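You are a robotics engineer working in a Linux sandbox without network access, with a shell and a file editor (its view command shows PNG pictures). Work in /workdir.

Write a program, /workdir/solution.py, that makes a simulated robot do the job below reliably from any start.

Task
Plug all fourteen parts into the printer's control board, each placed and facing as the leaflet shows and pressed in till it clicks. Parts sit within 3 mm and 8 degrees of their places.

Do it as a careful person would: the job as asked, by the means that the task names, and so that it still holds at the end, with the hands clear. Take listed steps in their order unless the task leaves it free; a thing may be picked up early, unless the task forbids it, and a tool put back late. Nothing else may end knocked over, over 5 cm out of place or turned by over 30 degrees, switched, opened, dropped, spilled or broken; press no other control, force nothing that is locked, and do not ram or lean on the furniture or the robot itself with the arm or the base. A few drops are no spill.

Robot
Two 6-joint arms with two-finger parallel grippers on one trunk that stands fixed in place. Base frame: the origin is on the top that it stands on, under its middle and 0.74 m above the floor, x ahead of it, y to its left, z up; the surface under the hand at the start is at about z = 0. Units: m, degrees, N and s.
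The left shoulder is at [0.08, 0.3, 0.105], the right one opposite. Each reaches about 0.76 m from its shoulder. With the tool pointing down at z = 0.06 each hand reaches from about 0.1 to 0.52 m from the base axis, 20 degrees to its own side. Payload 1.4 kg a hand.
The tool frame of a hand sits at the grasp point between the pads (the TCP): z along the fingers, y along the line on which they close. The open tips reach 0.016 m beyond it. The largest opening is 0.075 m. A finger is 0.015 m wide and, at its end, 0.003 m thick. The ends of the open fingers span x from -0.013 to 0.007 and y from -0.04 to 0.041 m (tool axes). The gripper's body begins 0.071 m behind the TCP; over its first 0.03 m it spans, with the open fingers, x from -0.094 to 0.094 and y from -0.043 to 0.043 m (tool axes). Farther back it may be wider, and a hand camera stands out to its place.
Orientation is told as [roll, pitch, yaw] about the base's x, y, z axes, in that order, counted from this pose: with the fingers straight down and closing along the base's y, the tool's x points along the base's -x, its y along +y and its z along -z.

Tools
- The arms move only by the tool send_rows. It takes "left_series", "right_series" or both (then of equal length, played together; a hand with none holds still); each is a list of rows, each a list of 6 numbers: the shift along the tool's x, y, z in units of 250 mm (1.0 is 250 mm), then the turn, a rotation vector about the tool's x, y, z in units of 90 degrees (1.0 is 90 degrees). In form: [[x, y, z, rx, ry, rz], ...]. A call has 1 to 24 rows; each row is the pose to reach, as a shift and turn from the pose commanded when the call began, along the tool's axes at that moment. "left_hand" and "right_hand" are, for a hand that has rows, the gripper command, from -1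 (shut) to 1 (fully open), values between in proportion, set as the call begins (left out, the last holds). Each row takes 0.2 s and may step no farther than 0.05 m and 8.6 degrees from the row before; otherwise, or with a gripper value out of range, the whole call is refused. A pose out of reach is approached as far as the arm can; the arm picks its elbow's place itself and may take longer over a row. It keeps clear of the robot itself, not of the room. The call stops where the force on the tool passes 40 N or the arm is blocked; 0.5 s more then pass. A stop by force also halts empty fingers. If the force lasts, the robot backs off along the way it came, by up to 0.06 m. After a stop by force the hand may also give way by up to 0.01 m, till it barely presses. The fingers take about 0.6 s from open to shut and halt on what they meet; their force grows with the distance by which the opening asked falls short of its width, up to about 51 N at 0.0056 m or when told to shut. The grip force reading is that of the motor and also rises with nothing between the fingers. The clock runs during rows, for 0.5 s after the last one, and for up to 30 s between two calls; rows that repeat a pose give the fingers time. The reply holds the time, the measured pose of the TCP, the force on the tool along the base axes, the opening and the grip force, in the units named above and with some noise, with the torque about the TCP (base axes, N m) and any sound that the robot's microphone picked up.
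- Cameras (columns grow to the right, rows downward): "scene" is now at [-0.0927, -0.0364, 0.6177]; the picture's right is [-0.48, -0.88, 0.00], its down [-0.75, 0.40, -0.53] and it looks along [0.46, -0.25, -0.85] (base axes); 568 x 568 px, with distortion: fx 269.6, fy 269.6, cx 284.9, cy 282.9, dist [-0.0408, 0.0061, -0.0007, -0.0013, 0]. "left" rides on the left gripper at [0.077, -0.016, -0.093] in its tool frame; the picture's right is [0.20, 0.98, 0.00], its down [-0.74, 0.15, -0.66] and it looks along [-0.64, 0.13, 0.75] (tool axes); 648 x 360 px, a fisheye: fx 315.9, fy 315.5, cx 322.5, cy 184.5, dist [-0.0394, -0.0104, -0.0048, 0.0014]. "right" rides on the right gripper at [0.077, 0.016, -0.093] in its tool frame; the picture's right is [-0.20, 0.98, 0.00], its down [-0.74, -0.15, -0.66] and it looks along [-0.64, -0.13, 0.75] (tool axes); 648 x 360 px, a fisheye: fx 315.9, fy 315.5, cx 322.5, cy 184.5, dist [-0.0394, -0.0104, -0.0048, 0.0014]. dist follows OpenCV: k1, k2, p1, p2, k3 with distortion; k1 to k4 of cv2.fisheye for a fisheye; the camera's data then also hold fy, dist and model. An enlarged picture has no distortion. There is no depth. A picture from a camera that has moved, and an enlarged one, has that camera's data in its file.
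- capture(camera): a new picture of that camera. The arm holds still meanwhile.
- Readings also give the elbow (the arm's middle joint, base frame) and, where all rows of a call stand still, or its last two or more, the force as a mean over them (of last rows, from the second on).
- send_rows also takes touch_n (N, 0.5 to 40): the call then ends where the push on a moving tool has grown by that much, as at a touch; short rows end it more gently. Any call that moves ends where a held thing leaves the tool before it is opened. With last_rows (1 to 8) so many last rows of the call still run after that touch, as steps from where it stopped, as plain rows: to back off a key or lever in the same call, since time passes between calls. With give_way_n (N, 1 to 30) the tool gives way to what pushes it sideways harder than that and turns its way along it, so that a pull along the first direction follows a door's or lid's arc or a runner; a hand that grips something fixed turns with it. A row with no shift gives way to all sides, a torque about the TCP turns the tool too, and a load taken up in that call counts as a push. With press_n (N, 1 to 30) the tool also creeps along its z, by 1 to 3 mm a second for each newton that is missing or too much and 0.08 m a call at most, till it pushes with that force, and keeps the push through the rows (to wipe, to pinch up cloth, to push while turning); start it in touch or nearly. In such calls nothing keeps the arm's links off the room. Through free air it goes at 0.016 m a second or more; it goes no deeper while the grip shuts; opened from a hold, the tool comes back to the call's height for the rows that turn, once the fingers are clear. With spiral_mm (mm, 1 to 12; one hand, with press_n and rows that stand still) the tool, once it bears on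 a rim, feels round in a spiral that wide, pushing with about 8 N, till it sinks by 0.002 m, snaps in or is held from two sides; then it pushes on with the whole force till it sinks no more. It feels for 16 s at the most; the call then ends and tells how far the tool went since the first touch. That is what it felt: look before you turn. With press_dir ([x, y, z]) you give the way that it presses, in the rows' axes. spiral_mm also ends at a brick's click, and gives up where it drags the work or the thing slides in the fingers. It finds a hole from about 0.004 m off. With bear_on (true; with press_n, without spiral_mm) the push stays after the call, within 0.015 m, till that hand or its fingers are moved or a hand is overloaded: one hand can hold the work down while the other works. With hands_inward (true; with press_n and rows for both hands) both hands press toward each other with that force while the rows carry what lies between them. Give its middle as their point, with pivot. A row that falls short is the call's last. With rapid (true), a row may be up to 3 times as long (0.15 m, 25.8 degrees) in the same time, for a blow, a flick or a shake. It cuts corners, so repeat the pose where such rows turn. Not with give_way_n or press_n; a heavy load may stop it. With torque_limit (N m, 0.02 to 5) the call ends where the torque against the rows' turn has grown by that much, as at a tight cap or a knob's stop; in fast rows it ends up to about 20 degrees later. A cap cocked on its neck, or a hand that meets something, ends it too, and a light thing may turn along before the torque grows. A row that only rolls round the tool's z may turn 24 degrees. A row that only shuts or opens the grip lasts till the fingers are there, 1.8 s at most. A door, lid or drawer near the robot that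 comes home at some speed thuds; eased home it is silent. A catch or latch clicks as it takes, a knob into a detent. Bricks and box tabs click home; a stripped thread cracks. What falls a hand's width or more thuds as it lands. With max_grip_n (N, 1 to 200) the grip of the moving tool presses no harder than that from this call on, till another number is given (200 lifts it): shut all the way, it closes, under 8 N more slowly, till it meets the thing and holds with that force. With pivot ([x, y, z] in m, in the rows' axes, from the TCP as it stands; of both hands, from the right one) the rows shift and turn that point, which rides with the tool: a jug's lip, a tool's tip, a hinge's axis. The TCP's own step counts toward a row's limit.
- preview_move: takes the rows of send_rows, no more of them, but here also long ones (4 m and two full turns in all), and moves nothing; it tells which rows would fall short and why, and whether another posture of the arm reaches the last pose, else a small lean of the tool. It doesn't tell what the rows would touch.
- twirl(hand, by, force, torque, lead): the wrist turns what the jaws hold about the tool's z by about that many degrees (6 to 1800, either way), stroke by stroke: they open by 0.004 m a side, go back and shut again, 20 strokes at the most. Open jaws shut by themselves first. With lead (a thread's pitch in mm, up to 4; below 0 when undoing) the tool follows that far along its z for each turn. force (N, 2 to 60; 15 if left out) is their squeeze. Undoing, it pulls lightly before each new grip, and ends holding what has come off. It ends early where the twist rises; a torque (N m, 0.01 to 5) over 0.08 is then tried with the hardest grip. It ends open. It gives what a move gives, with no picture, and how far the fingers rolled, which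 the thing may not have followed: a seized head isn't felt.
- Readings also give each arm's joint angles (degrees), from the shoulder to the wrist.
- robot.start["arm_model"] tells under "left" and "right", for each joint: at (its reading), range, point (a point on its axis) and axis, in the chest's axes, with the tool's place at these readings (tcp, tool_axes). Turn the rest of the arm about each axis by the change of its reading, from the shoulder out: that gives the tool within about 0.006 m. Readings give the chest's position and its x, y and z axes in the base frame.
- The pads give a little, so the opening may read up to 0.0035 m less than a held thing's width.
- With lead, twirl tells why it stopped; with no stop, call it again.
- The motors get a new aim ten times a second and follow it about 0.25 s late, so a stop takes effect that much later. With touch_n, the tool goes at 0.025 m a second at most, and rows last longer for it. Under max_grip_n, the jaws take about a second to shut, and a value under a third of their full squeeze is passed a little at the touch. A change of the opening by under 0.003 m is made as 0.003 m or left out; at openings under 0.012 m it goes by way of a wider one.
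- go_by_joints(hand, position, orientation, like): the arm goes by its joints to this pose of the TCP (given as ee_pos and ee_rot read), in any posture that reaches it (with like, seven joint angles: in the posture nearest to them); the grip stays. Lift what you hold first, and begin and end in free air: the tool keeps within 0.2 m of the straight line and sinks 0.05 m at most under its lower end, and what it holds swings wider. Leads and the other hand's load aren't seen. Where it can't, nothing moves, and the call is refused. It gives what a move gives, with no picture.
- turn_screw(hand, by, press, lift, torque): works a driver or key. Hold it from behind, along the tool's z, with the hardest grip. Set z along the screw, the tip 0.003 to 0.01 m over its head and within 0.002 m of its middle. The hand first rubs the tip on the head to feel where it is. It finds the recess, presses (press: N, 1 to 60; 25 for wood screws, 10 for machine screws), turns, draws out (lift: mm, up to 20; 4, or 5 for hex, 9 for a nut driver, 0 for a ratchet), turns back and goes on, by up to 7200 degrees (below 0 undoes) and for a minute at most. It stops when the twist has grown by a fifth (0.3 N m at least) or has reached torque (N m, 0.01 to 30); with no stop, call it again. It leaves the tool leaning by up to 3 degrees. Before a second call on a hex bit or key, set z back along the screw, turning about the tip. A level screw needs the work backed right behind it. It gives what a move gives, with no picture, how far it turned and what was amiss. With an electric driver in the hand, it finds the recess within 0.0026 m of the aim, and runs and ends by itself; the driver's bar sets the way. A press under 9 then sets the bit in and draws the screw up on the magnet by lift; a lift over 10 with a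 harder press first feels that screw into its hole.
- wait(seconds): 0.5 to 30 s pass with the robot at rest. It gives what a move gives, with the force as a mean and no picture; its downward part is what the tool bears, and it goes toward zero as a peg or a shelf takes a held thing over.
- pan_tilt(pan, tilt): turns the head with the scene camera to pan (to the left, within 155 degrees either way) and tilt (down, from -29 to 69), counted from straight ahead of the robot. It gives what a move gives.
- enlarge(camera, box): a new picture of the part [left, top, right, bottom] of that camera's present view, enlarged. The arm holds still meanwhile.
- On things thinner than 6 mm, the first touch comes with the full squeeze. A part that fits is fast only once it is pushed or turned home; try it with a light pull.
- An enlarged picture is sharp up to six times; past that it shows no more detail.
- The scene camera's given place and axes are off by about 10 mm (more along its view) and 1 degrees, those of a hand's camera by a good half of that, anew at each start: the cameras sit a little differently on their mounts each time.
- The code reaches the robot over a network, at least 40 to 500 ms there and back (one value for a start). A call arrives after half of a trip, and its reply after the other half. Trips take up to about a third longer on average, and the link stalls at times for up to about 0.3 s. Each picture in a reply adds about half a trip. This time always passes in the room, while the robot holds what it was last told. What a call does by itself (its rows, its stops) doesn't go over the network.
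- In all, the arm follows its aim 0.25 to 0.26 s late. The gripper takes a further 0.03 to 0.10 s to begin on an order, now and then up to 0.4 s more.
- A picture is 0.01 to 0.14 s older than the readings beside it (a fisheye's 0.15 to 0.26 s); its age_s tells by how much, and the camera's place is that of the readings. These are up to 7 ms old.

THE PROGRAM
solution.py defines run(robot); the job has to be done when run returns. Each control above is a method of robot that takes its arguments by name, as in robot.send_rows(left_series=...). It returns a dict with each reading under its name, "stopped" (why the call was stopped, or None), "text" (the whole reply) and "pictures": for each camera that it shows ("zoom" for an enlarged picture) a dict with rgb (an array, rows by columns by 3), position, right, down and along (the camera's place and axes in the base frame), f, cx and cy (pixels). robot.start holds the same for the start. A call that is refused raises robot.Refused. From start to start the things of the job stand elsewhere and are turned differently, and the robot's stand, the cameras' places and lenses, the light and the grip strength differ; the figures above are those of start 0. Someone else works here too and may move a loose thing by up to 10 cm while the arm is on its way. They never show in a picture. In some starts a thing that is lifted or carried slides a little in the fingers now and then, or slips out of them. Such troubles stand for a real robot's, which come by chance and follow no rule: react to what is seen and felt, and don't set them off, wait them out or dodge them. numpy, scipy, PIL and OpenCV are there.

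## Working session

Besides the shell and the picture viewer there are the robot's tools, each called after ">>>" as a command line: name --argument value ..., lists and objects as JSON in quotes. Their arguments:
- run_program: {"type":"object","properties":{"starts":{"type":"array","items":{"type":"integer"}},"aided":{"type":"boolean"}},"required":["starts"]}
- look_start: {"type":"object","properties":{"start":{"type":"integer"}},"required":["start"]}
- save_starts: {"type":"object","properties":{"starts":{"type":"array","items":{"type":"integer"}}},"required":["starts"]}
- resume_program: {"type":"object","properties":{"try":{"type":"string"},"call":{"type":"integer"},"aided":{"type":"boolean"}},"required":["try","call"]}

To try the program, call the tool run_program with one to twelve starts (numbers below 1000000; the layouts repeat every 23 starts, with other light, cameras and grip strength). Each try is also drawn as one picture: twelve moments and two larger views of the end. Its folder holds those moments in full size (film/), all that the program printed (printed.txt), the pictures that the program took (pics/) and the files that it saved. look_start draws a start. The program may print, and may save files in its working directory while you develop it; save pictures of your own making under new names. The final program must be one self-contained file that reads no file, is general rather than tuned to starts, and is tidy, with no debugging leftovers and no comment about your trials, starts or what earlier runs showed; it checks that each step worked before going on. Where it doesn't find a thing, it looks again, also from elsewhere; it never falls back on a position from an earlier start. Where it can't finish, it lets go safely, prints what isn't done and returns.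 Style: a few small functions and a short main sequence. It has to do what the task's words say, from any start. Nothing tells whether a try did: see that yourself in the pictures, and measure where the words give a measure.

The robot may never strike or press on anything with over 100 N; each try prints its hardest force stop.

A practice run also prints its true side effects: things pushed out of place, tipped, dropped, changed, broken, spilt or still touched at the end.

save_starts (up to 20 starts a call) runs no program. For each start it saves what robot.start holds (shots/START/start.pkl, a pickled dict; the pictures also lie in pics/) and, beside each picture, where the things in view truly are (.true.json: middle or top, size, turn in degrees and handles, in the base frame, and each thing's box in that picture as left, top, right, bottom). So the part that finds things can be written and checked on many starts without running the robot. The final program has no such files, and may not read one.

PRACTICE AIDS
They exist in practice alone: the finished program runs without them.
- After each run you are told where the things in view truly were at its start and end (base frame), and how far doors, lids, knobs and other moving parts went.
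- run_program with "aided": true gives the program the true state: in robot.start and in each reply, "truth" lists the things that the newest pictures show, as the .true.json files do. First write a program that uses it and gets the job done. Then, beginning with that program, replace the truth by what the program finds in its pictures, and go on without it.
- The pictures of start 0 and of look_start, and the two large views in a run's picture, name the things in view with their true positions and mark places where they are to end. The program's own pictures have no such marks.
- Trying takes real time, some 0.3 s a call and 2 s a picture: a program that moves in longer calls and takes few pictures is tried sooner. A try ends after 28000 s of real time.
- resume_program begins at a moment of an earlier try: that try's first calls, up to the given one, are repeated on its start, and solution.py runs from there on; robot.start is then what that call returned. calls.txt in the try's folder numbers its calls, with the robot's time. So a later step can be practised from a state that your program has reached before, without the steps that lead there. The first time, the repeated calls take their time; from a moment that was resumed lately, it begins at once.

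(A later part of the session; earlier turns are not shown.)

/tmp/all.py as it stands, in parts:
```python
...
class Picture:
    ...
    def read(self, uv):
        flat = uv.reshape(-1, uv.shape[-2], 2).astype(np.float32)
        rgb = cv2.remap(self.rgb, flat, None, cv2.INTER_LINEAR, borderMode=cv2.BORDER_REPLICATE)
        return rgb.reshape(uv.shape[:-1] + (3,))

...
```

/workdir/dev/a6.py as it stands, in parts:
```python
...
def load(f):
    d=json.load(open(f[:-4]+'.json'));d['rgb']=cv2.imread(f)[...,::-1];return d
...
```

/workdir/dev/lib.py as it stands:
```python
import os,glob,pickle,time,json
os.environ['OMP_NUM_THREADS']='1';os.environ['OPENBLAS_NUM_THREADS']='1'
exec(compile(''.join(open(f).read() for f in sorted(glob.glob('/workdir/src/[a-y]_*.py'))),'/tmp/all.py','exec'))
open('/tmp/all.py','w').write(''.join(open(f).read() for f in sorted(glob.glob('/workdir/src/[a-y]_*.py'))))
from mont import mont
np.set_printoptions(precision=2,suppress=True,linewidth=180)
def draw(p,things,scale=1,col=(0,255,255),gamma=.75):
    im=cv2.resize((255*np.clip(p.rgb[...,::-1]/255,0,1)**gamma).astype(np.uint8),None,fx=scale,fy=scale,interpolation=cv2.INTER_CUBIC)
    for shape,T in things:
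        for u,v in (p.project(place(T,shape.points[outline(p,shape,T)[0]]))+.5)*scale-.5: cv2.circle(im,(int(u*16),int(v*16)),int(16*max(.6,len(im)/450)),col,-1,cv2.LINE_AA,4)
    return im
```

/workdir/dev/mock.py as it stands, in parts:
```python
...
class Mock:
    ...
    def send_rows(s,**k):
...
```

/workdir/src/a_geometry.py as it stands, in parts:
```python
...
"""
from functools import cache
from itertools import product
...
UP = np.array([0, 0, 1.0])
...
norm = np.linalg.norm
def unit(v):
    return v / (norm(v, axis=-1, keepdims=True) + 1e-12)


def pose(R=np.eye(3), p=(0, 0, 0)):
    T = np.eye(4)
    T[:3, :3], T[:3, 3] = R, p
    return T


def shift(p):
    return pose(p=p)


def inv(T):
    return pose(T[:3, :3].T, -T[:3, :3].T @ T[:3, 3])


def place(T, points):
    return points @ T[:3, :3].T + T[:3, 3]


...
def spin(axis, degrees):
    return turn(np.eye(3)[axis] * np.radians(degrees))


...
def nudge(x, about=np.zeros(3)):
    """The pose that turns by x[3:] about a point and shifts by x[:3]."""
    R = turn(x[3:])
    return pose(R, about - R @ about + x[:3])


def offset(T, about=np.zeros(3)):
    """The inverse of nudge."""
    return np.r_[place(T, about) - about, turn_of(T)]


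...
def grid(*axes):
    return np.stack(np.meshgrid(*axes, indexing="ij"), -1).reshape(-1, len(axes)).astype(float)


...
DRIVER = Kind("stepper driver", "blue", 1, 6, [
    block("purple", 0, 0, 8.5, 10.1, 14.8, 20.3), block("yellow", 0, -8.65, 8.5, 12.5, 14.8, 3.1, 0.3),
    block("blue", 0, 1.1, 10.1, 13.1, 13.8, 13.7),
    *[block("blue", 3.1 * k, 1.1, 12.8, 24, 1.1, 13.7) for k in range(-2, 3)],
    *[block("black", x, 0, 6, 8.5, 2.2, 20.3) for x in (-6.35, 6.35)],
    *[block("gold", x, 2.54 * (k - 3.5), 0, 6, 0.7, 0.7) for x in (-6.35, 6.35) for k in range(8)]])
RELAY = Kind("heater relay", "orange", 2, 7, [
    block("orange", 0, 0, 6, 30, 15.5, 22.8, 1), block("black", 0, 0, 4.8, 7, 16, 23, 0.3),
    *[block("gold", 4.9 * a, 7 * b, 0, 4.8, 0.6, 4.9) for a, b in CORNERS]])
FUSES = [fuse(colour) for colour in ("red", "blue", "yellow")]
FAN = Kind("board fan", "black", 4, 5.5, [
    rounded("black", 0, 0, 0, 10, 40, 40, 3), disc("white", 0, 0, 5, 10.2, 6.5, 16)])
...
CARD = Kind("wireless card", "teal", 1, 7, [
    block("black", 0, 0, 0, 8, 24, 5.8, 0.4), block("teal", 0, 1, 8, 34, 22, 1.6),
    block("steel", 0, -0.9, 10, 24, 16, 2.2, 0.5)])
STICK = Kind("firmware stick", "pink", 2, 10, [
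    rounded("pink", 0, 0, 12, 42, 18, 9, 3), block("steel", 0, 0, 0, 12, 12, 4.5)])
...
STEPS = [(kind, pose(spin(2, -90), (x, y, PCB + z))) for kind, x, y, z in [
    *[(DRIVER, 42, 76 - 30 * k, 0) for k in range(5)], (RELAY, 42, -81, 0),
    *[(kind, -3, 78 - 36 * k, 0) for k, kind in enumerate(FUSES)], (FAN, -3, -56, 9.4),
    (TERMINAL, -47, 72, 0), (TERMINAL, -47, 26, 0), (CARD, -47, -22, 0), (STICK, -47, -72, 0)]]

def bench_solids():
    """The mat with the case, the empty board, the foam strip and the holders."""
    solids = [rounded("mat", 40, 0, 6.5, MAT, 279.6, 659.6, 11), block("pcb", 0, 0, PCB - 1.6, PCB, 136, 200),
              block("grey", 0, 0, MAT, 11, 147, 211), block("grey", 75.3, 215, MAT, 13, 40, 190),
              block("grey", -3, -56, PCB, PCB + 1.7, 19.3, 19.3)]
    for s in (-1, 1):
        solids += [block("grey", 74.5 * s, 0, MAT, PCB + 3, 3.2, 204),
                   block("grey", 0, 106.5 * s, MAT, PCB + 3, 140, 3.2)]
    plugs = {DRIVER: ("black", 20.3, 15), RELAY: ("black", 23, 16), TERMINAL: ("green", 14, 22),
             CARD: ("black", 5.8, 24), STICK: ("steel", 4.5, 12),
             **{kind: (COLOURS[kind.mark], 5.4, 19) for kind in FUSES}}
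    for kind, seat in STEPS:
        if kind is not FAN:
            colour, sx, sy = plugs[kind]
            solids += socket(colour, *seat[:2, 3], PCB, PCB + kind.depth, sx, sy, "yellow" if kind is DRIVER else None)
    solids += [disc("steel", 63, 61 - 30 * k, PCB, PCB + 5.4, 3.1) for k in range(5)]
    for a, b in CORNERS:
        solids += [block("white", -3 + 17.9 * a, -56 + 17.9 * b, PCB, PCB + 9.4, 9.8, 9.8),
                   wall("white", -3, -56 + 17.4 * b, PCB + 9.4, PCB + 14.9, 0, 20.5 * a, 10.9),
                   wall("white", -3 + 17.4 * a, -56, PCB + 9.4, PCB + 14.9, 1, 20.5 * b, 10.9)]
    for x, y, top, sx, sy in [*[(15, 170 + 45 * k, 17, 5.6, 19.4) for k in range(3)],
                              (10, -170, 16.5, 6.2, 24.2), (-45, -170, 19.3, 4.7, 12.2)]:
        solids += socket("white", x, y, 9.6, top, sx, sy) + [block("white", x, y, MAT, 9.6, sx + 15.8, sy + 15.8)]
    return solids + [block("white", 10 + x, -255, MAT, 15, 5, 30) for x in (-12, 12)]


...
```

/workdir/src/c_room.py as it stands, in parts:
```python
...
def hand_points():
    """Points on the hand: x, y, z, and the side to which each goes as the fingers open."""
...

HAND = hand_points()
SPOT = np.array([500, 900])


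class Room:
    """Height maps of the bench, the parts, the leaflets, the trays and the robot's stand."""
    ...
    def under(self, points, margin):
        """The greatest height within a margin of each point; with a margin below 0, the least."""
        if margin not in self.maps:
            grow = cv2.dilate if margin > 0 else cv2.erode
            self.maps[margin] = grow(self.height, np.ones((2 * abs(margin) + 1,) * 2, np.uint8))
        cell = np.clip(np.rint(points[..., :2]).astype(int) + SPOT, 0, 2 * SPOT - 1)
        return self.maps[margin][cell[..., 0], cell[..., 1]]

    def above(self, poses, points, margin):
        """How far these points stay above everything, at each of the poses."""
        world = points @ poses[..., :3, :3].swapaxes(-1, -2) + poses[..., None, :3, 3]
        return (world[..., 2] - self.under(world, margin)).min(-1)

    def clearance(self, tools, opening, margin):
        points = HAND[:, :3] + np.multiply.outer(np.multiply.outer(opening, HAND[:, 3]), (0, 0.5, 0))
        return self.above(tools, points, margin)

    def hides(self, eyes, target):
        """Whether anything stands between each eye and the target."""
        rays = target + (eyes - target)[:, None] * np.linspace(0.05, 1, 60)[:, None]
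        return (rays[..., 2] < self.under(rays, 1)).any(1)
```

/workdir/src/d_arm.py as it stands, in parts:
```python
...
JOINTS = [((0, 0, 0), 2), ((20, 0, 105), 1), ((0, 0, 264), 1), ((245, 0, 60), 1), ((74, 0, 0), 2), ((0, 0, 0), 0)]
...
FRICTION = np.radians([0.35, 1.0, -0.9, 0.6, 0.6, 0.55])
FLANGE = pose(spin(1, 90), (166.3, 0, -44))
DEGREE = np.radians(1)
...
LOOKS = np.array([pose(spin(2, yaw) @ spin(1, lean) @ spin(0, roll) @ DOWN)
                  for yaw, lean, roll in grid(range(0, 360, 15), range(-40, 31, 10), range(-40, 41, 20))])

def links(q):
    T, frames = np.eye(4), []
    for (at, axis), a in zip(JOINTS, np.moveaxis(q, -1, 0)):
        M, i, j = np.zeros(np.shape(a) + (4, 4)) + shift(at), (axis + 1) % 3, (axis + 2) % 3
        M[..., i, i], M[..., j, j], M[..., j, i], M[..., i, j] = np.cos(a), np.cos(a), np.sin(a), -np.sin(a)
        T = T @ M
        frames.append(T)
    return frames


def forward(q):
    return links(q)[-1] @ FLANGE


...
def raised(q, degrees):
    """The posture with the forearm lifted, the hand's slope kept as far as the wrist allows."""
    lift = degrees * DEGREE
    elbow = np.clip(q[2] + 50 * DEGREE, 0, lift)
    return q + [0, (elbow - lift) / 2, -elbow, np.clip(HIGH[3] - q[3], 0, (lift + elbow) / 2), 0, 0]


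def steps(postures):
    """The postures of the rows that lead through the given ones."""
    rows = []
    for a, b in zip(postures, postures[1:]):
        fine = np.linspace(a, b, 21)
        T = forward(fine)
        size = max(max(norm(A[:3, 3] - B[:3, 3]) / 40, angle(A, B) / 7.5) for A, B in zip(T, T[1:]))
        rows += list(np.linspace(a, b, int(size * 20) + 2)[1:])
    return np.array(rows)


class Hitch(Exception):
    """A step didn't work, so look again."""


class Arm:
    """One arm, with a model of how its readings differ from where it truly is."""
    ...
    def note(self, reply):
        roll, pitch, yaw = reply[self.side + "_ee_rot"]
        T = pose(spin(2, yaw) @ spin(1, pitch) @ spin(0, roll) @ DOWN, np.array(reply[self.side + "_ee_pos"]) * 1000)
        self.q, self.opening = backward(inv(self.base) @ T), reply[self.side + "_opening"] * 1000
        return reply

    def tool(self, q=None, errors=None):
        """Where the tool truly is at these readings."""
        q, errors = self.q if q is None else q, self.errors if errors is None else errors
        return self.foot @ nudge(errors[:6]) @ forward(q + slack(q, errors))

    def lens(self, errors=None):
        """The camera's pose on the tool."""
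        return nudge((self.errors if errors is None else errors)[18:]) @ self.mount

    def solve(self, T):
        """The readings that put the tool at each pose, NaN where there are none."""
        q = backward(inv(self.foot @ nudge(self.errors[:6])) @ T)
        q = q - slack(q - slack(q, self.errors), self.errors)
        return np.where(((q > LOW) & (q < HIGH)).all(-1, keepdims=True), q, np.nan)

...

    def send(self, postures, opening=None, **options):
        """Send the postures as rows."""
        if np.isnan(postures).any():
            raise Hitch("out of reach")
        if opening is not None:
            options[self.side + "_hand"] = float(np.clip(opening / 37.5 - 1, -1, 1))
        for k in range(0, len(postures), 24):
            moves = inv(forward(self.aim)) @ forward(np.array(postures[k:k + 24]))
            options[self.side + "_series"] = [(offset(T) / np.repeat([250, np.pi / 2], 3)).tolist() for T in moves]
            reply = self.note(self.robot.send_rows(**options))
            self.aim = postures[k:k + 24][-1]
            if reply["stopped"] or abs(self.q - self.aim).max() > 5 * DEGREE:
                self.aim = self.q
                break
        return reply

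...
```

View /tmp/a.png

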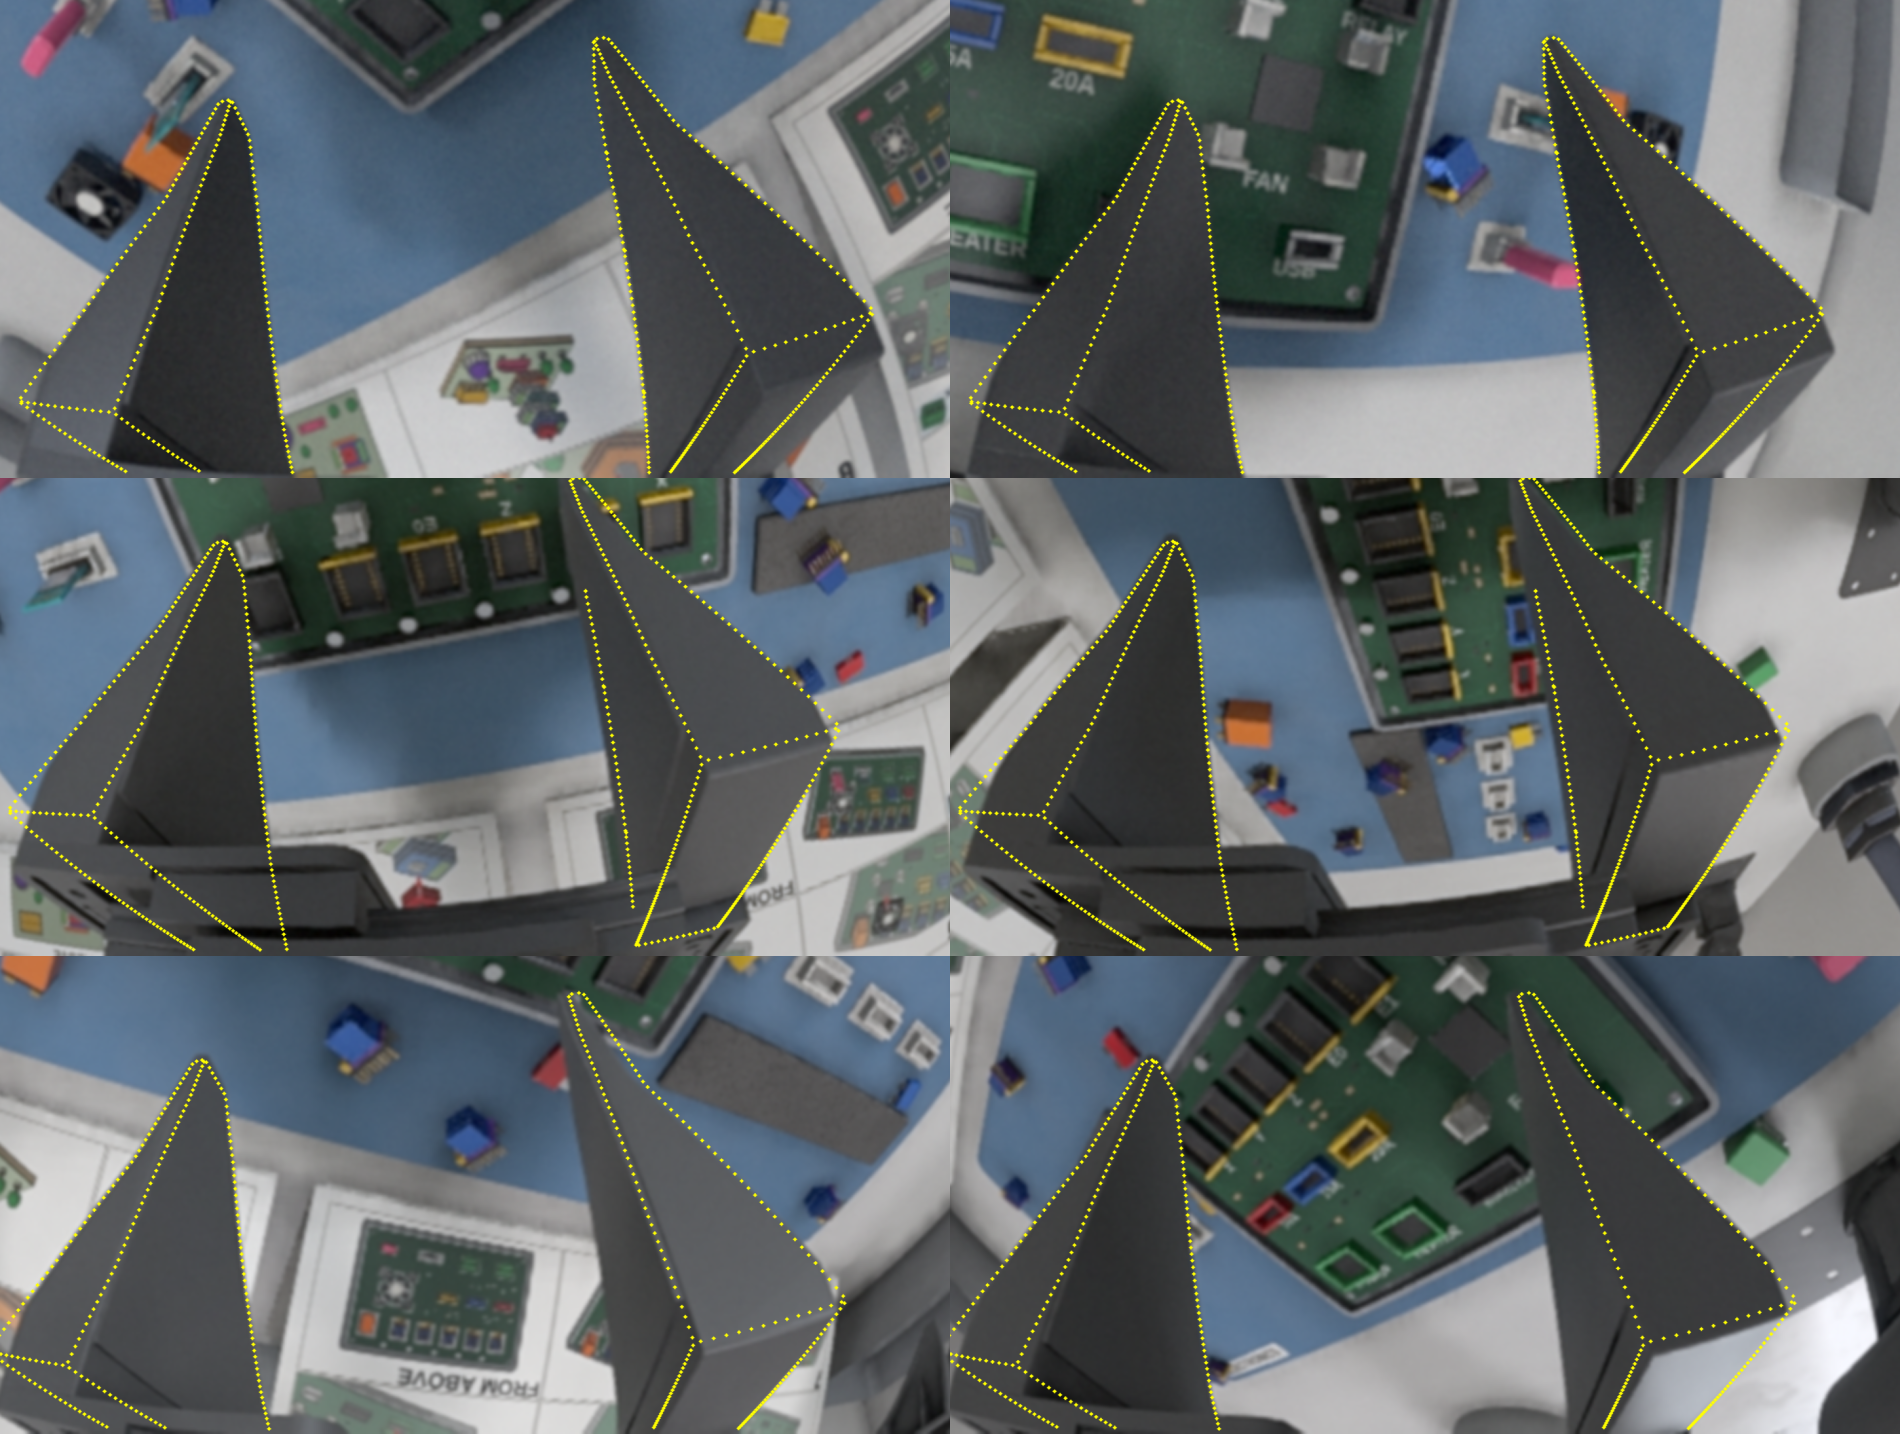

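```bash
cd /workdir
python3 - <<'E'
s=open('/workdir/src/d_arm.py').read()
s=s[:s.index('    def send(self')]
s=s.replace('''FLANGE = pose(''','''STIFFNESS = np.array([80, 80, 80, 10, 10, 10]) * 1000
# Dying shakes, which leave each joint in the middle of its dead band.
SHAKE, SHORT_SHAKE = (np.outer([*np.repeat(np.linspace(1.8, 0.6, n) * (-1) ** np.arange(n), 2), 0, 0], FRICTION)
                      for n in (11, 5))
FLANGE = pose(''')
s=s.replace('''def steps(postures):''','''def leaning(q, force):
    """How far beyond its place each joint has to aim for the tool to push with this force."""
    frames, tip = links(q), forward(q)[:3, 3]
    return np.array([np.cross(T[:3, axis], tip - T[:3, 3]) @ force for T, (_, axis) in zip(frames, JOINTS)]) / STIFFNESS


def lifted(tools, height):
    """The poses moved up, along the pads."""
    moved, y = tools.copy(), tools[..., :3, 1]
    moved[..., :3, 3] += height * unit(UP - y * y[..., 2:])
    return moved


def steps(postures):''')
s=s.replace('''    rows = []
    for a, b in zip(postures''','''    if np.isnan(postures).any():
        raise Hitch("out of reach")
    rows = []
    for a, b in zip(postures''')
s=s.replace('''class Hitch(Exception):
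    """A step didn't work, so look again."""


''','')
s=s.replace('''def links(q):''','''class Hitch(Exception):
    """A step didn't work, so look again."""


def links(q):''')
s+='''    def send(self, postures, opening=None):
        """Lead the arm through the postures, and return what was heard."""
        rows, options, heard = steps([self.aim, *postures]), {}, ""
        if opening is not None:
            options[self.side + "_hand"] = float(np.clip(opening / 37.5 - 1, -1, 1))
        for k in range(0, len(rows), 24):
            moves = inv(forward(self.aim)) @ forward(rows[k:k + 24])
            options[self.side + "_series"] = [(offset(T) / np.repeat([250, np.pi / 2], 3)).tolist() for T in moves]
            reply = self.note(self.robot.send_rows(**options))
            self.aim, heard = rows[k:k + 24][-1], heard + reply["text"]
            if reply["stopped"]:
                self.aim = self.q
                raise Hitch(reply["stopped"])
        return heard

    def fingers_to(self, opening):
        self.send([self.aim], opening)

    def miss(self, T):
        return place(self.tool(), PAD) - place(T, PAD)

    def glide(self, T, pace=5):
        """Go straight to a pose, each joint aiming ahead by its dead band."""
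        start = self.tool(self.aim)
        move = offset(inv(start) @ T)
        shares = np.linspace(0, 1, int(max(norm(move[:3]) / pace, norm(move[3:]) / DEGREE / 3)) + 2)[1:]
        path = self.solve(np.array([start @ nudge(move * share) for share in [*shares, 1, 1, 1]]))
        self.send([*path + np.clip(6 * (path[-1] - self.aim), -abs(FRICTION), abs(FRICTION)), path[-1]])

    def settle(self, T, within):
        """Come to rest at a nearby pose in free air."""
        for trust in (1, 0.6, 0.5, 0.5):
            self.send(self.solve(T) + SHAKE)
            self.aim = self.aim + trust * (self.q - self.aim)
            if norm(self.miss(T) * [1, 1, 0.4]) < within:
                break

    def travel(self, room, goal, opening=None, shake=SHORT_SHAKE):
        """Go to a posture, lifted on the way as far as is needed to keep the hand and its load clear."""
        def cost(way):
            tools = self.tool(way)
            clear = np.minimum(room.clearance(tools, 75, 15), room.above(tools, self.load, 15))
            return len(way) + np.clip(20 - clear, 0, 50).sum()

        ways = [steps([self.aim, *[raised(self.aim, lift)] * 2, *[raised(goal, lift)] * 2, goal])
                for lift in (3, 6, 10, 15, 22, 30)]
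        self.send([*min([steps([self.aim, goal]), *ways], key=cost), goal, *goal + shake], opening)
        self.aim = self.q
        if abs(self.q - goal).max() > 6 * DEGREE:
            raise Hitch("the arm fell short")

    def views(self, room, target, away):
        """The postures from which the camera sees a point that far beyond the hand, and the ways to the camera."""
        tools = shift(target) @ LOOKS @ shift((0, 0, -away))
        q, eyes = self.solve(tools), (tools @ self.lens())[:, :3, 3]
        ok = np.nonzero(np.isfinite(q[:, 0]))[0]
        ok = ok[(room.clearance(tools[ok], 75, 8) > 10) & ~room.hides(eyes[ok], target)]
        return q[ok], unit(eyes[ok] - target)
'''
open('/workdir/src/d_arm.py','w').write(s)

s=open('/workdir/src/c_room.py').read()
s=s.replace('''HAND = hand_points()
''','''HAND = hand_points()
PAD = np.array([0, 0, 11.0])
''')
s=s.replace('''        """The greatest height within a margin of each point; with a margin below 0, the least."""''','''        """The greatest height within a margin of each point; with a margin below 0, the least."""''')
open('/workdir/src/c_room.py','w').write(s)

s=open('/workdir/src/a_geometry.py').read()
s=s.replace('''

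def bench_solids():''','''# The floors of the holders that keep the thin parts upright.
SLOTS = [(15, 170 + 45 * k, 9.9) for k in range(3)]
HOLDERS = {CARD: [(10, -170, 9.9)], STICK: [*SLOTS, (-45, -170, 9.9)], **{kind: SLOTS for kind in FUSES}}


def bench_solids():''')
open('/workdir/src/a_geometry.py','w').write(s)
E
cat > src/e_plan.py <<'E'


# ---------------------------------------------------------------- planning

HOVER = 35
Move = namedtuple("Move", "tool hold width opening goal plugs")


@cache
def grasps(kind):
    """All ways to hold a part: the tool's pose in the part's frame, the width, a cost and the number of its slope."""
    found, offsets = [], grid(range(-9, 4, 3), np.arange(5, 16 + kind.radius))
    for axis, y in enumerate(np.eye(3)):
        ticks = [np.arange(-size / 2 + 0.4, size / 2, 1.2) for size in kind.size]
        cells = grid(*ticks[:axis], [0], *ticks[axis + 1:])
        at = (cells + kind.centre)[:, None]
        within = ((at >= kind.bounds[:, 0]) & (at <= kind.bounds[:, 1]) | (y > 0)).all(2)
        ends = [np.where(within, s * kind.bounds[:, k, axis], -99).max(1) for k, s in enumerate((-1, 1))]
        for side, slope in product((-1, 1), range(0, 360, 5)):
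            z = spin(axis, slope) @ ([1, 0, 0] if axis == 2 else -UP)
            R = np.stack([np.cross(side * y, z), side * y, z], 1)
            x, deep = np.moveaxis(cells @ R[:, ::2] + offsets[:, None], -1, 0)
            inset = np.minimum(np.minimum(15.7 - deep, 5.3 - x), 0.75 * (x + 5.6) + 0.66 * (15.7 - deep))
            outer = [np.where(inset > -1.8, end, -99).max(1) for end in ends]
            pads = [(inset > 0) & (deep > 0) & (end > most[:, None] - 0.8) for end, most in zip(ends, outer)]
            area = 1.44 * np.minimum(pads[0].sum(1), pads[1].sum(1))
            for k in np.nonzero((area > 12) & (outer[0] > -99))[0]:
                at = kind.centre * (1 - y) + y * (outer[1][k] - outer[0][k]) / 2 - R[:, ::2] @ offsets[k]
                middles = [cells[pad[k]].mean(0) for pad in pads]
                cost = 600 / area[k] + norm(sum(middles) * [2, 2, 0.5]) / 2 + 2 * norm(middles[0] - middles[1])
                found.append((pose(R, at), outer[0][k] + outer[1][k], cost, axis * 1000 + side * 360 + slope))
    return [np.array(column) for column in zip(*found)]


def reaches(arm, tools):
    return np.isfinite(arm.solve(tools) + arm.solve(lifted(tools, HOVER)))[..., 0]


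def picks(arm, room, kind, T, skew, pivot):
    """The grasps that can be made of the part, if the fingers may turn it by skew: numbers, costs, tools, openings."""
    holds, widths, costs, _ = grasps(kind)
    tools, degrees = nudge(np.r_[0, 0, 0, skew], place(T, pivot)) @ T @ holds, norm(skew) / DEGREE
    k = np.nonzero((tools[:, 2, 2] < -0.7) & (abs(tools[:, :3, 1] @ skew) < 5 * DEGREE))[0]
    k = k[reaches(arm, tools[k])]
    k = k[room.clearance(tools[k], widths[k], 1) > 0.5]
    extra, openings = np.full(len(k), np.inf), np.zeros(len(k))
    for gap, margin, cost in ((7, 5, 0), (4.5, 2, 8), (2.5, 1, 20)):
        opening = np.maximum(widths[k] + 2 * gap + degrees * kind.radius / 25, 13)
        j = np.nonzero(np.isinf(extra))[0]
        j = j[room.clearance(tools[k[j]], opening[j], margin) > 0.5]
        extra[j], openings[j] = cost + degrees / 2, opening[j]
    ok = np.isfinite(extra)
    return k[ok], (costs[k] + extra + 60 * (1 + tools[k, 2, 2]))[ok], tools[k[ok]], openings[ok]


def free_spots(arm, room, near):
    """Flat and free places within easy reach, with their costs."""
    spots = grid(range(-185, 170, 20), range(-320, 321, 20), [0])
    spots[:, 2] = room.under(spots, 28)
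    spots = spots[spots[:, 2] - room.under(spots, -28) < 0.5]
    costs = abs(norm((spots - arm.foot[:3, 3])[:, :2], axis=1) - 270) / 8 + norm(spots - near, axis=1) / 40
    best = np.argsort(costs)[:40]
    return spots[best], costs[best]


def rests(kind):
    """The ways to set a part down, as (cost, orientation, whether it is upright); a little tilt rights itself."""
    faces = [(0, np.eye(3)), *[(200, spin(axis, a)) for axis in (0, 1) for a in (-90, 90)], (400, spin(0, 180))]
    tilts = [(0, 0), *product((0, 1), (-25, -20, -15, -10, -5, 5, 10, 15, 20, 25))]
    return [(cost + 1.5 * abs(tilt), spin(axis, tilt) @ R, cost == 0) for cost, R in faces for axis, tilt in tilts
            if abs(tilt) <= 15 or cost == 0 and kind in HOLDERS]


def best_place(arm, room, hold, width, goals, costs, margin):
    """The cheapest goal to which the held part can be taken, or None."""
    k = np.nonzero(reaches(arm, goals @ hold))[0]
    k = k[np.argsort(costs[k] + 3 * abs(arm.solve(goals[k] @ hold) * [0, 0, 0, 1, 1, 1]).sum(1))][:300]
    for opening in (max(width + 6, 13), width):
        k = k[room.clearance(goals[k] @ hold, opening, margin) > 1.5]
    return goals[k[0]] if len(k) else None


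def resting_place(arm, room, kind, hold, width, R, upright, spots, costs):
    """Where to set a part down in this orientation: in a holder, or where it can be taken by its top next."""
    yaws, pivot = range(0, 360, 15), kind.centre
    if upright and kind in HOLDERS:
        spots, yaws, pivot = np.array(HOLDERS[kind]), (-90, 90), UP * kind.depth / 2
        costs = norm(spots - arm.foot[:3, 3], axis=1) / 20
    goals = np.array([pose(spin(2, yaw) @ R) @ shift(-pivot) for yaw in yaws]) + np.zeros((len(spots), 1, 1, 1))
    goals[..., :2, 3] += spots[:, None, :2]
    goals[..., 2, 3] = spots[:, 2:] - (kind.points @ R[2]).min()
    goals, costs = goals.reshape(-1, 4, 4), np.repeat(costs, len(yaws))
    if upright and kind in HOLDERS:
        rise = -room.above(goals, kind.points, -1)
        ok = (rise < 3) & (room.under(goals[:, :3, 3], 14) < 20)
        goals[:, 2, 3] += np.maximum(rise, 0)
        goals, costs = goals[ok], costs[ok]
    elif not upright:
        costs = costs + 30 * abs((goals[:, :2, 2] * unit(goals[:, :2, 3] - arm.foot[:2, 3])).sum(1))
    return best_place(arm, room, hold, width, goals, costs, 1 if upright and kind in HOLDERS else 6)


def plan(arm, room, kind, T, seat, whim):
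    """The next move of a part: into its socket, else upright, else to a handier place. A whim varies the choice."""
    holds, widths, _, slopes = grasps(kind)
    tilt = np.cross(T[:3, 2], UP)
    first = [(tilt, UP * kind.depth / 2)] * int(T[2, 2] > 0.8) + [(np.zeros(3), kind.centre)]
    others = [[(axis * a * DEGREE, kind.centre) for axis in np.eye(3) for a in (-size, size)] for size in (15, 30)]
    spots, spot_costs = free_spots(arm, room, T[:3, 3])
    for skews in (first, *others):
        k, costs, tools, openings = map(np.concatenate, zip(*[picks(arm, room, kind, T, *skew) for skew in skews]))
        costs = costs + whim(slopes[k])
        square = np.nonzero(holds[k, 2, 2] < -0.98)[0]
        for j in square[np.argsort(costs[square] + 3000 * (1 + holds[k[square], 2, 2]))]:
            goal = best_place(arm, room, holds[k[j]] @ shift((0, 0, 1.5)), widths[k[j]], seat @ kind.turns, np.zeros(4), 1)
            if goal is not None:
                return Move(tools[j], holds[k[j]], widths[k[j]], openings[j], goal, True)
        few = np.array([j for slope in np.unique(slopes[k]) for j in np.argsort(costs + 1e6 * (slopes[k] != slope))[:4]
                        if slopes[k[j]] == slope], int)
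        options = [(cost + costs[j] + 60 * (1 + R[2] @ holds[k[j], :3, 2]), j, R, upright)
                   for cost, R, upright in rests(kind) for j in few[(abs(holds[k[few], :3, 1] @ R[2]) < 0.05)
                                                                    & (holds[k[few], :3, 2] @ R[2] < -0.73)]]
        for _, j, *rest in sorted(options, key=lambda option: option[0]):
            goal = resting_place(arm, room, kind, holds[k[j]], widths[k[j]], *rest, spots, spot_costs)
            if goal is not None:
                return Move(tools[j], holds[k[j]], widths[k[j]], openings[j], goal, False)
E
sed -i 's/^from functools import cache/from collections import namedtuple\nfrom functools import cache/' src/a_geometry.py
cat > dev/p1.py <<'E'
from lib import *
import sys
class R: pass
def layout(s,rng):
    th={}
    for c in ('scene','right','left'):
        for t in json.load(open(f'../shots/{s}/pics/000_{c}.true.json'))['things']: th[t['name'],tuple(t['centre'])]=t
    th=list(th.values());o=np.array([t for t in th if t['name']=='wireless card'][0]['centre'])*1000*[1,1,0]-[10,-170,0]
    K={k.name.split()[0]:k for k,_ in STEPS};K['heater']=RELAY;parts=[]
    for t in th:
        k=K.get(t['name'].split()[0])
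        if k is None: continue
        c=np.array(t['centre'])*1000-o
        if t['tilt']==0 and k in(CARD,STICK,FAN): Rm=spin(2,-90)
        else: Rm=spin(2,rng.uniform(0,360))@spin(1 if k in(DRIVER,RELAY) else 0,rng.choice([-1,1])*t['tilt'])
        T=pose(Rm,c-Rm@k.centre)
        if k not in(CARD,STICK,FAN): T[2,3]-=Room(o,[]).above(T,k.points,0)
        parts.append((k,T))
    return o,parts
def settle_pose(room,k,G):
    R=G[:3,:3];a=abs(R[2]).argmax();v=R[:,a]*np.sign(R[2,a])
    if a==2 and k in HOLDERS and R[2,2]>0: return G
    T=nudge(np.r_[0,0,0,unit(np.cross(v,UP))*np.arccos(min(1,v[2]))],place(G,k.centre))@G;T[2,3]-=room.above(T,k.points,0);return T
if __name__=='__main__':
  for s in map(int,sys.argv[1:]):
    rng=np.random.default_rng(s);o,parts=layout(s,rng);r=R();r.start=pickle.load(open(f'../shots/{s}/start.pkl','rb'));arm=Arm(r,'right',o);done=[];out=[];t0=time.time()
    for k,seat in STEPS:
        c=[i for i,p in enumerate(parts) if p[0] is k]
        if not c: continue
        T=parts.pop(c[0])[1];room=Room(o,parts+done);txt=k.name.split()[0][:4]+'@%d'%norm((T[:3,3]-arm.foot[:3,3])[:2])
        if len(arm.views(room,place(T,k.centre),60)[0])==0: txt+=' NOVIEW'
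        for n in range(5):
            m=plan(arm,room,k,T,seat,lambda s:0)
            if m is None: txt+=' NONE';break
            lean=lambda X:round(np.degrees(np.arccos(min(1,-X[2,2]))))
            txt+=' %s%s%d/%d'%('P' if m.plugs else 'U' if m.goal[2,2]>.8 else 'L','xyz'[abs(m.hold[:3,1]).argmax()],lean(m.tool),lean(m.goal@m.hold))
            if m.plugs: txt+='z%.0f'%place(m.hold,np.array([0,0,15.7]))[2];break
            T=settle_pose(room,k,m.goal)
        done.append((k,seat));out.append(txt)
    print(s,round(time.time()-t0),'|'.join(out))
E
cd dev; python3 p1.py 0 1 3
```

```text
0 25 step@419 Uy35/40 Px0/0z9|step@331 Uy40/40 Py0/0z14|step@247 Ly17/20 Uy40/40 Px0/0z9|step@190 Ly0/0 Uy40/40 Px0/0z9|step@382 Uy35/40 Px0/0z9|heat@329 Ly0/0 Uy45/40 Px0/0z10|red@329 Ux30/40 Py20/0z11|blue@285 Lx0/0 Lx0/0 Ux35/30 Py25/0z11|yell@335 Lx5/5 Ux30/40 Py20/0z11|boar@369 Px0/0z-2|term@190 Ux35/40 Py0/0z11|term@225 Lx0/0 Ux40/40 Py0/0z11|wire@302 Py0/0z10|firm@267 Py0/0z13
1 10 step@354 Uy40/40 Py0/0z14|step@304 Lz15/0 Lz5/5 Lz5/5 Lz5/5 Lz5/5|step@236 Uy45/40 Py0/0z14|step@245 Ly5/5 Uy35/40 Px0/0z9|step@254 Uy34/40 Py0/0z14|heat@351 Uy40/40 Px0/0z10|red@393 Lx0/0 Ux30/40 Py20/0z11|blue@384 Ux35/30 Py25/0z11|yell@347 Ux35/30 Py25/0z11|boar@369 Px0/0z-2|term@82 Lx40/40 Ux35/40 Py0/0z11|term@264 Lx5/5 Ux35/40 Py0/0z11|wire@302 Py0/0z10|firm@267 Py0/0z13
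3 12 step@478 Uy45/40 Py0/0z14|step@545 Ly35/35 Uy35/40 Px0/0z9|step@392 Ly5/5 Uy35/40 Px0/0z9|step@477 Ly5/5 Uy35/40 Px0/0z9|step@336 Ly5/5 Uy35/40 Py0/0z14|heat@297 Ly0/0 Uy35/40 Px0/0z10|red@373 Lx0/0 Ux25/40 Py1/0z11|blue@494 Lx5/5 Ux25/40 Py1/0z11|yell@361 Ux25/40 Py1/0z11|boar@233 Py0/0z-2|term@117 Ux35/40 Px5/5z11|term@104 Lz15/15 Lx5/5 Lx5/5 Lx5/5 Lx5/5|wire@208 Py0/0z10|firm@154 Py0/0z13
```

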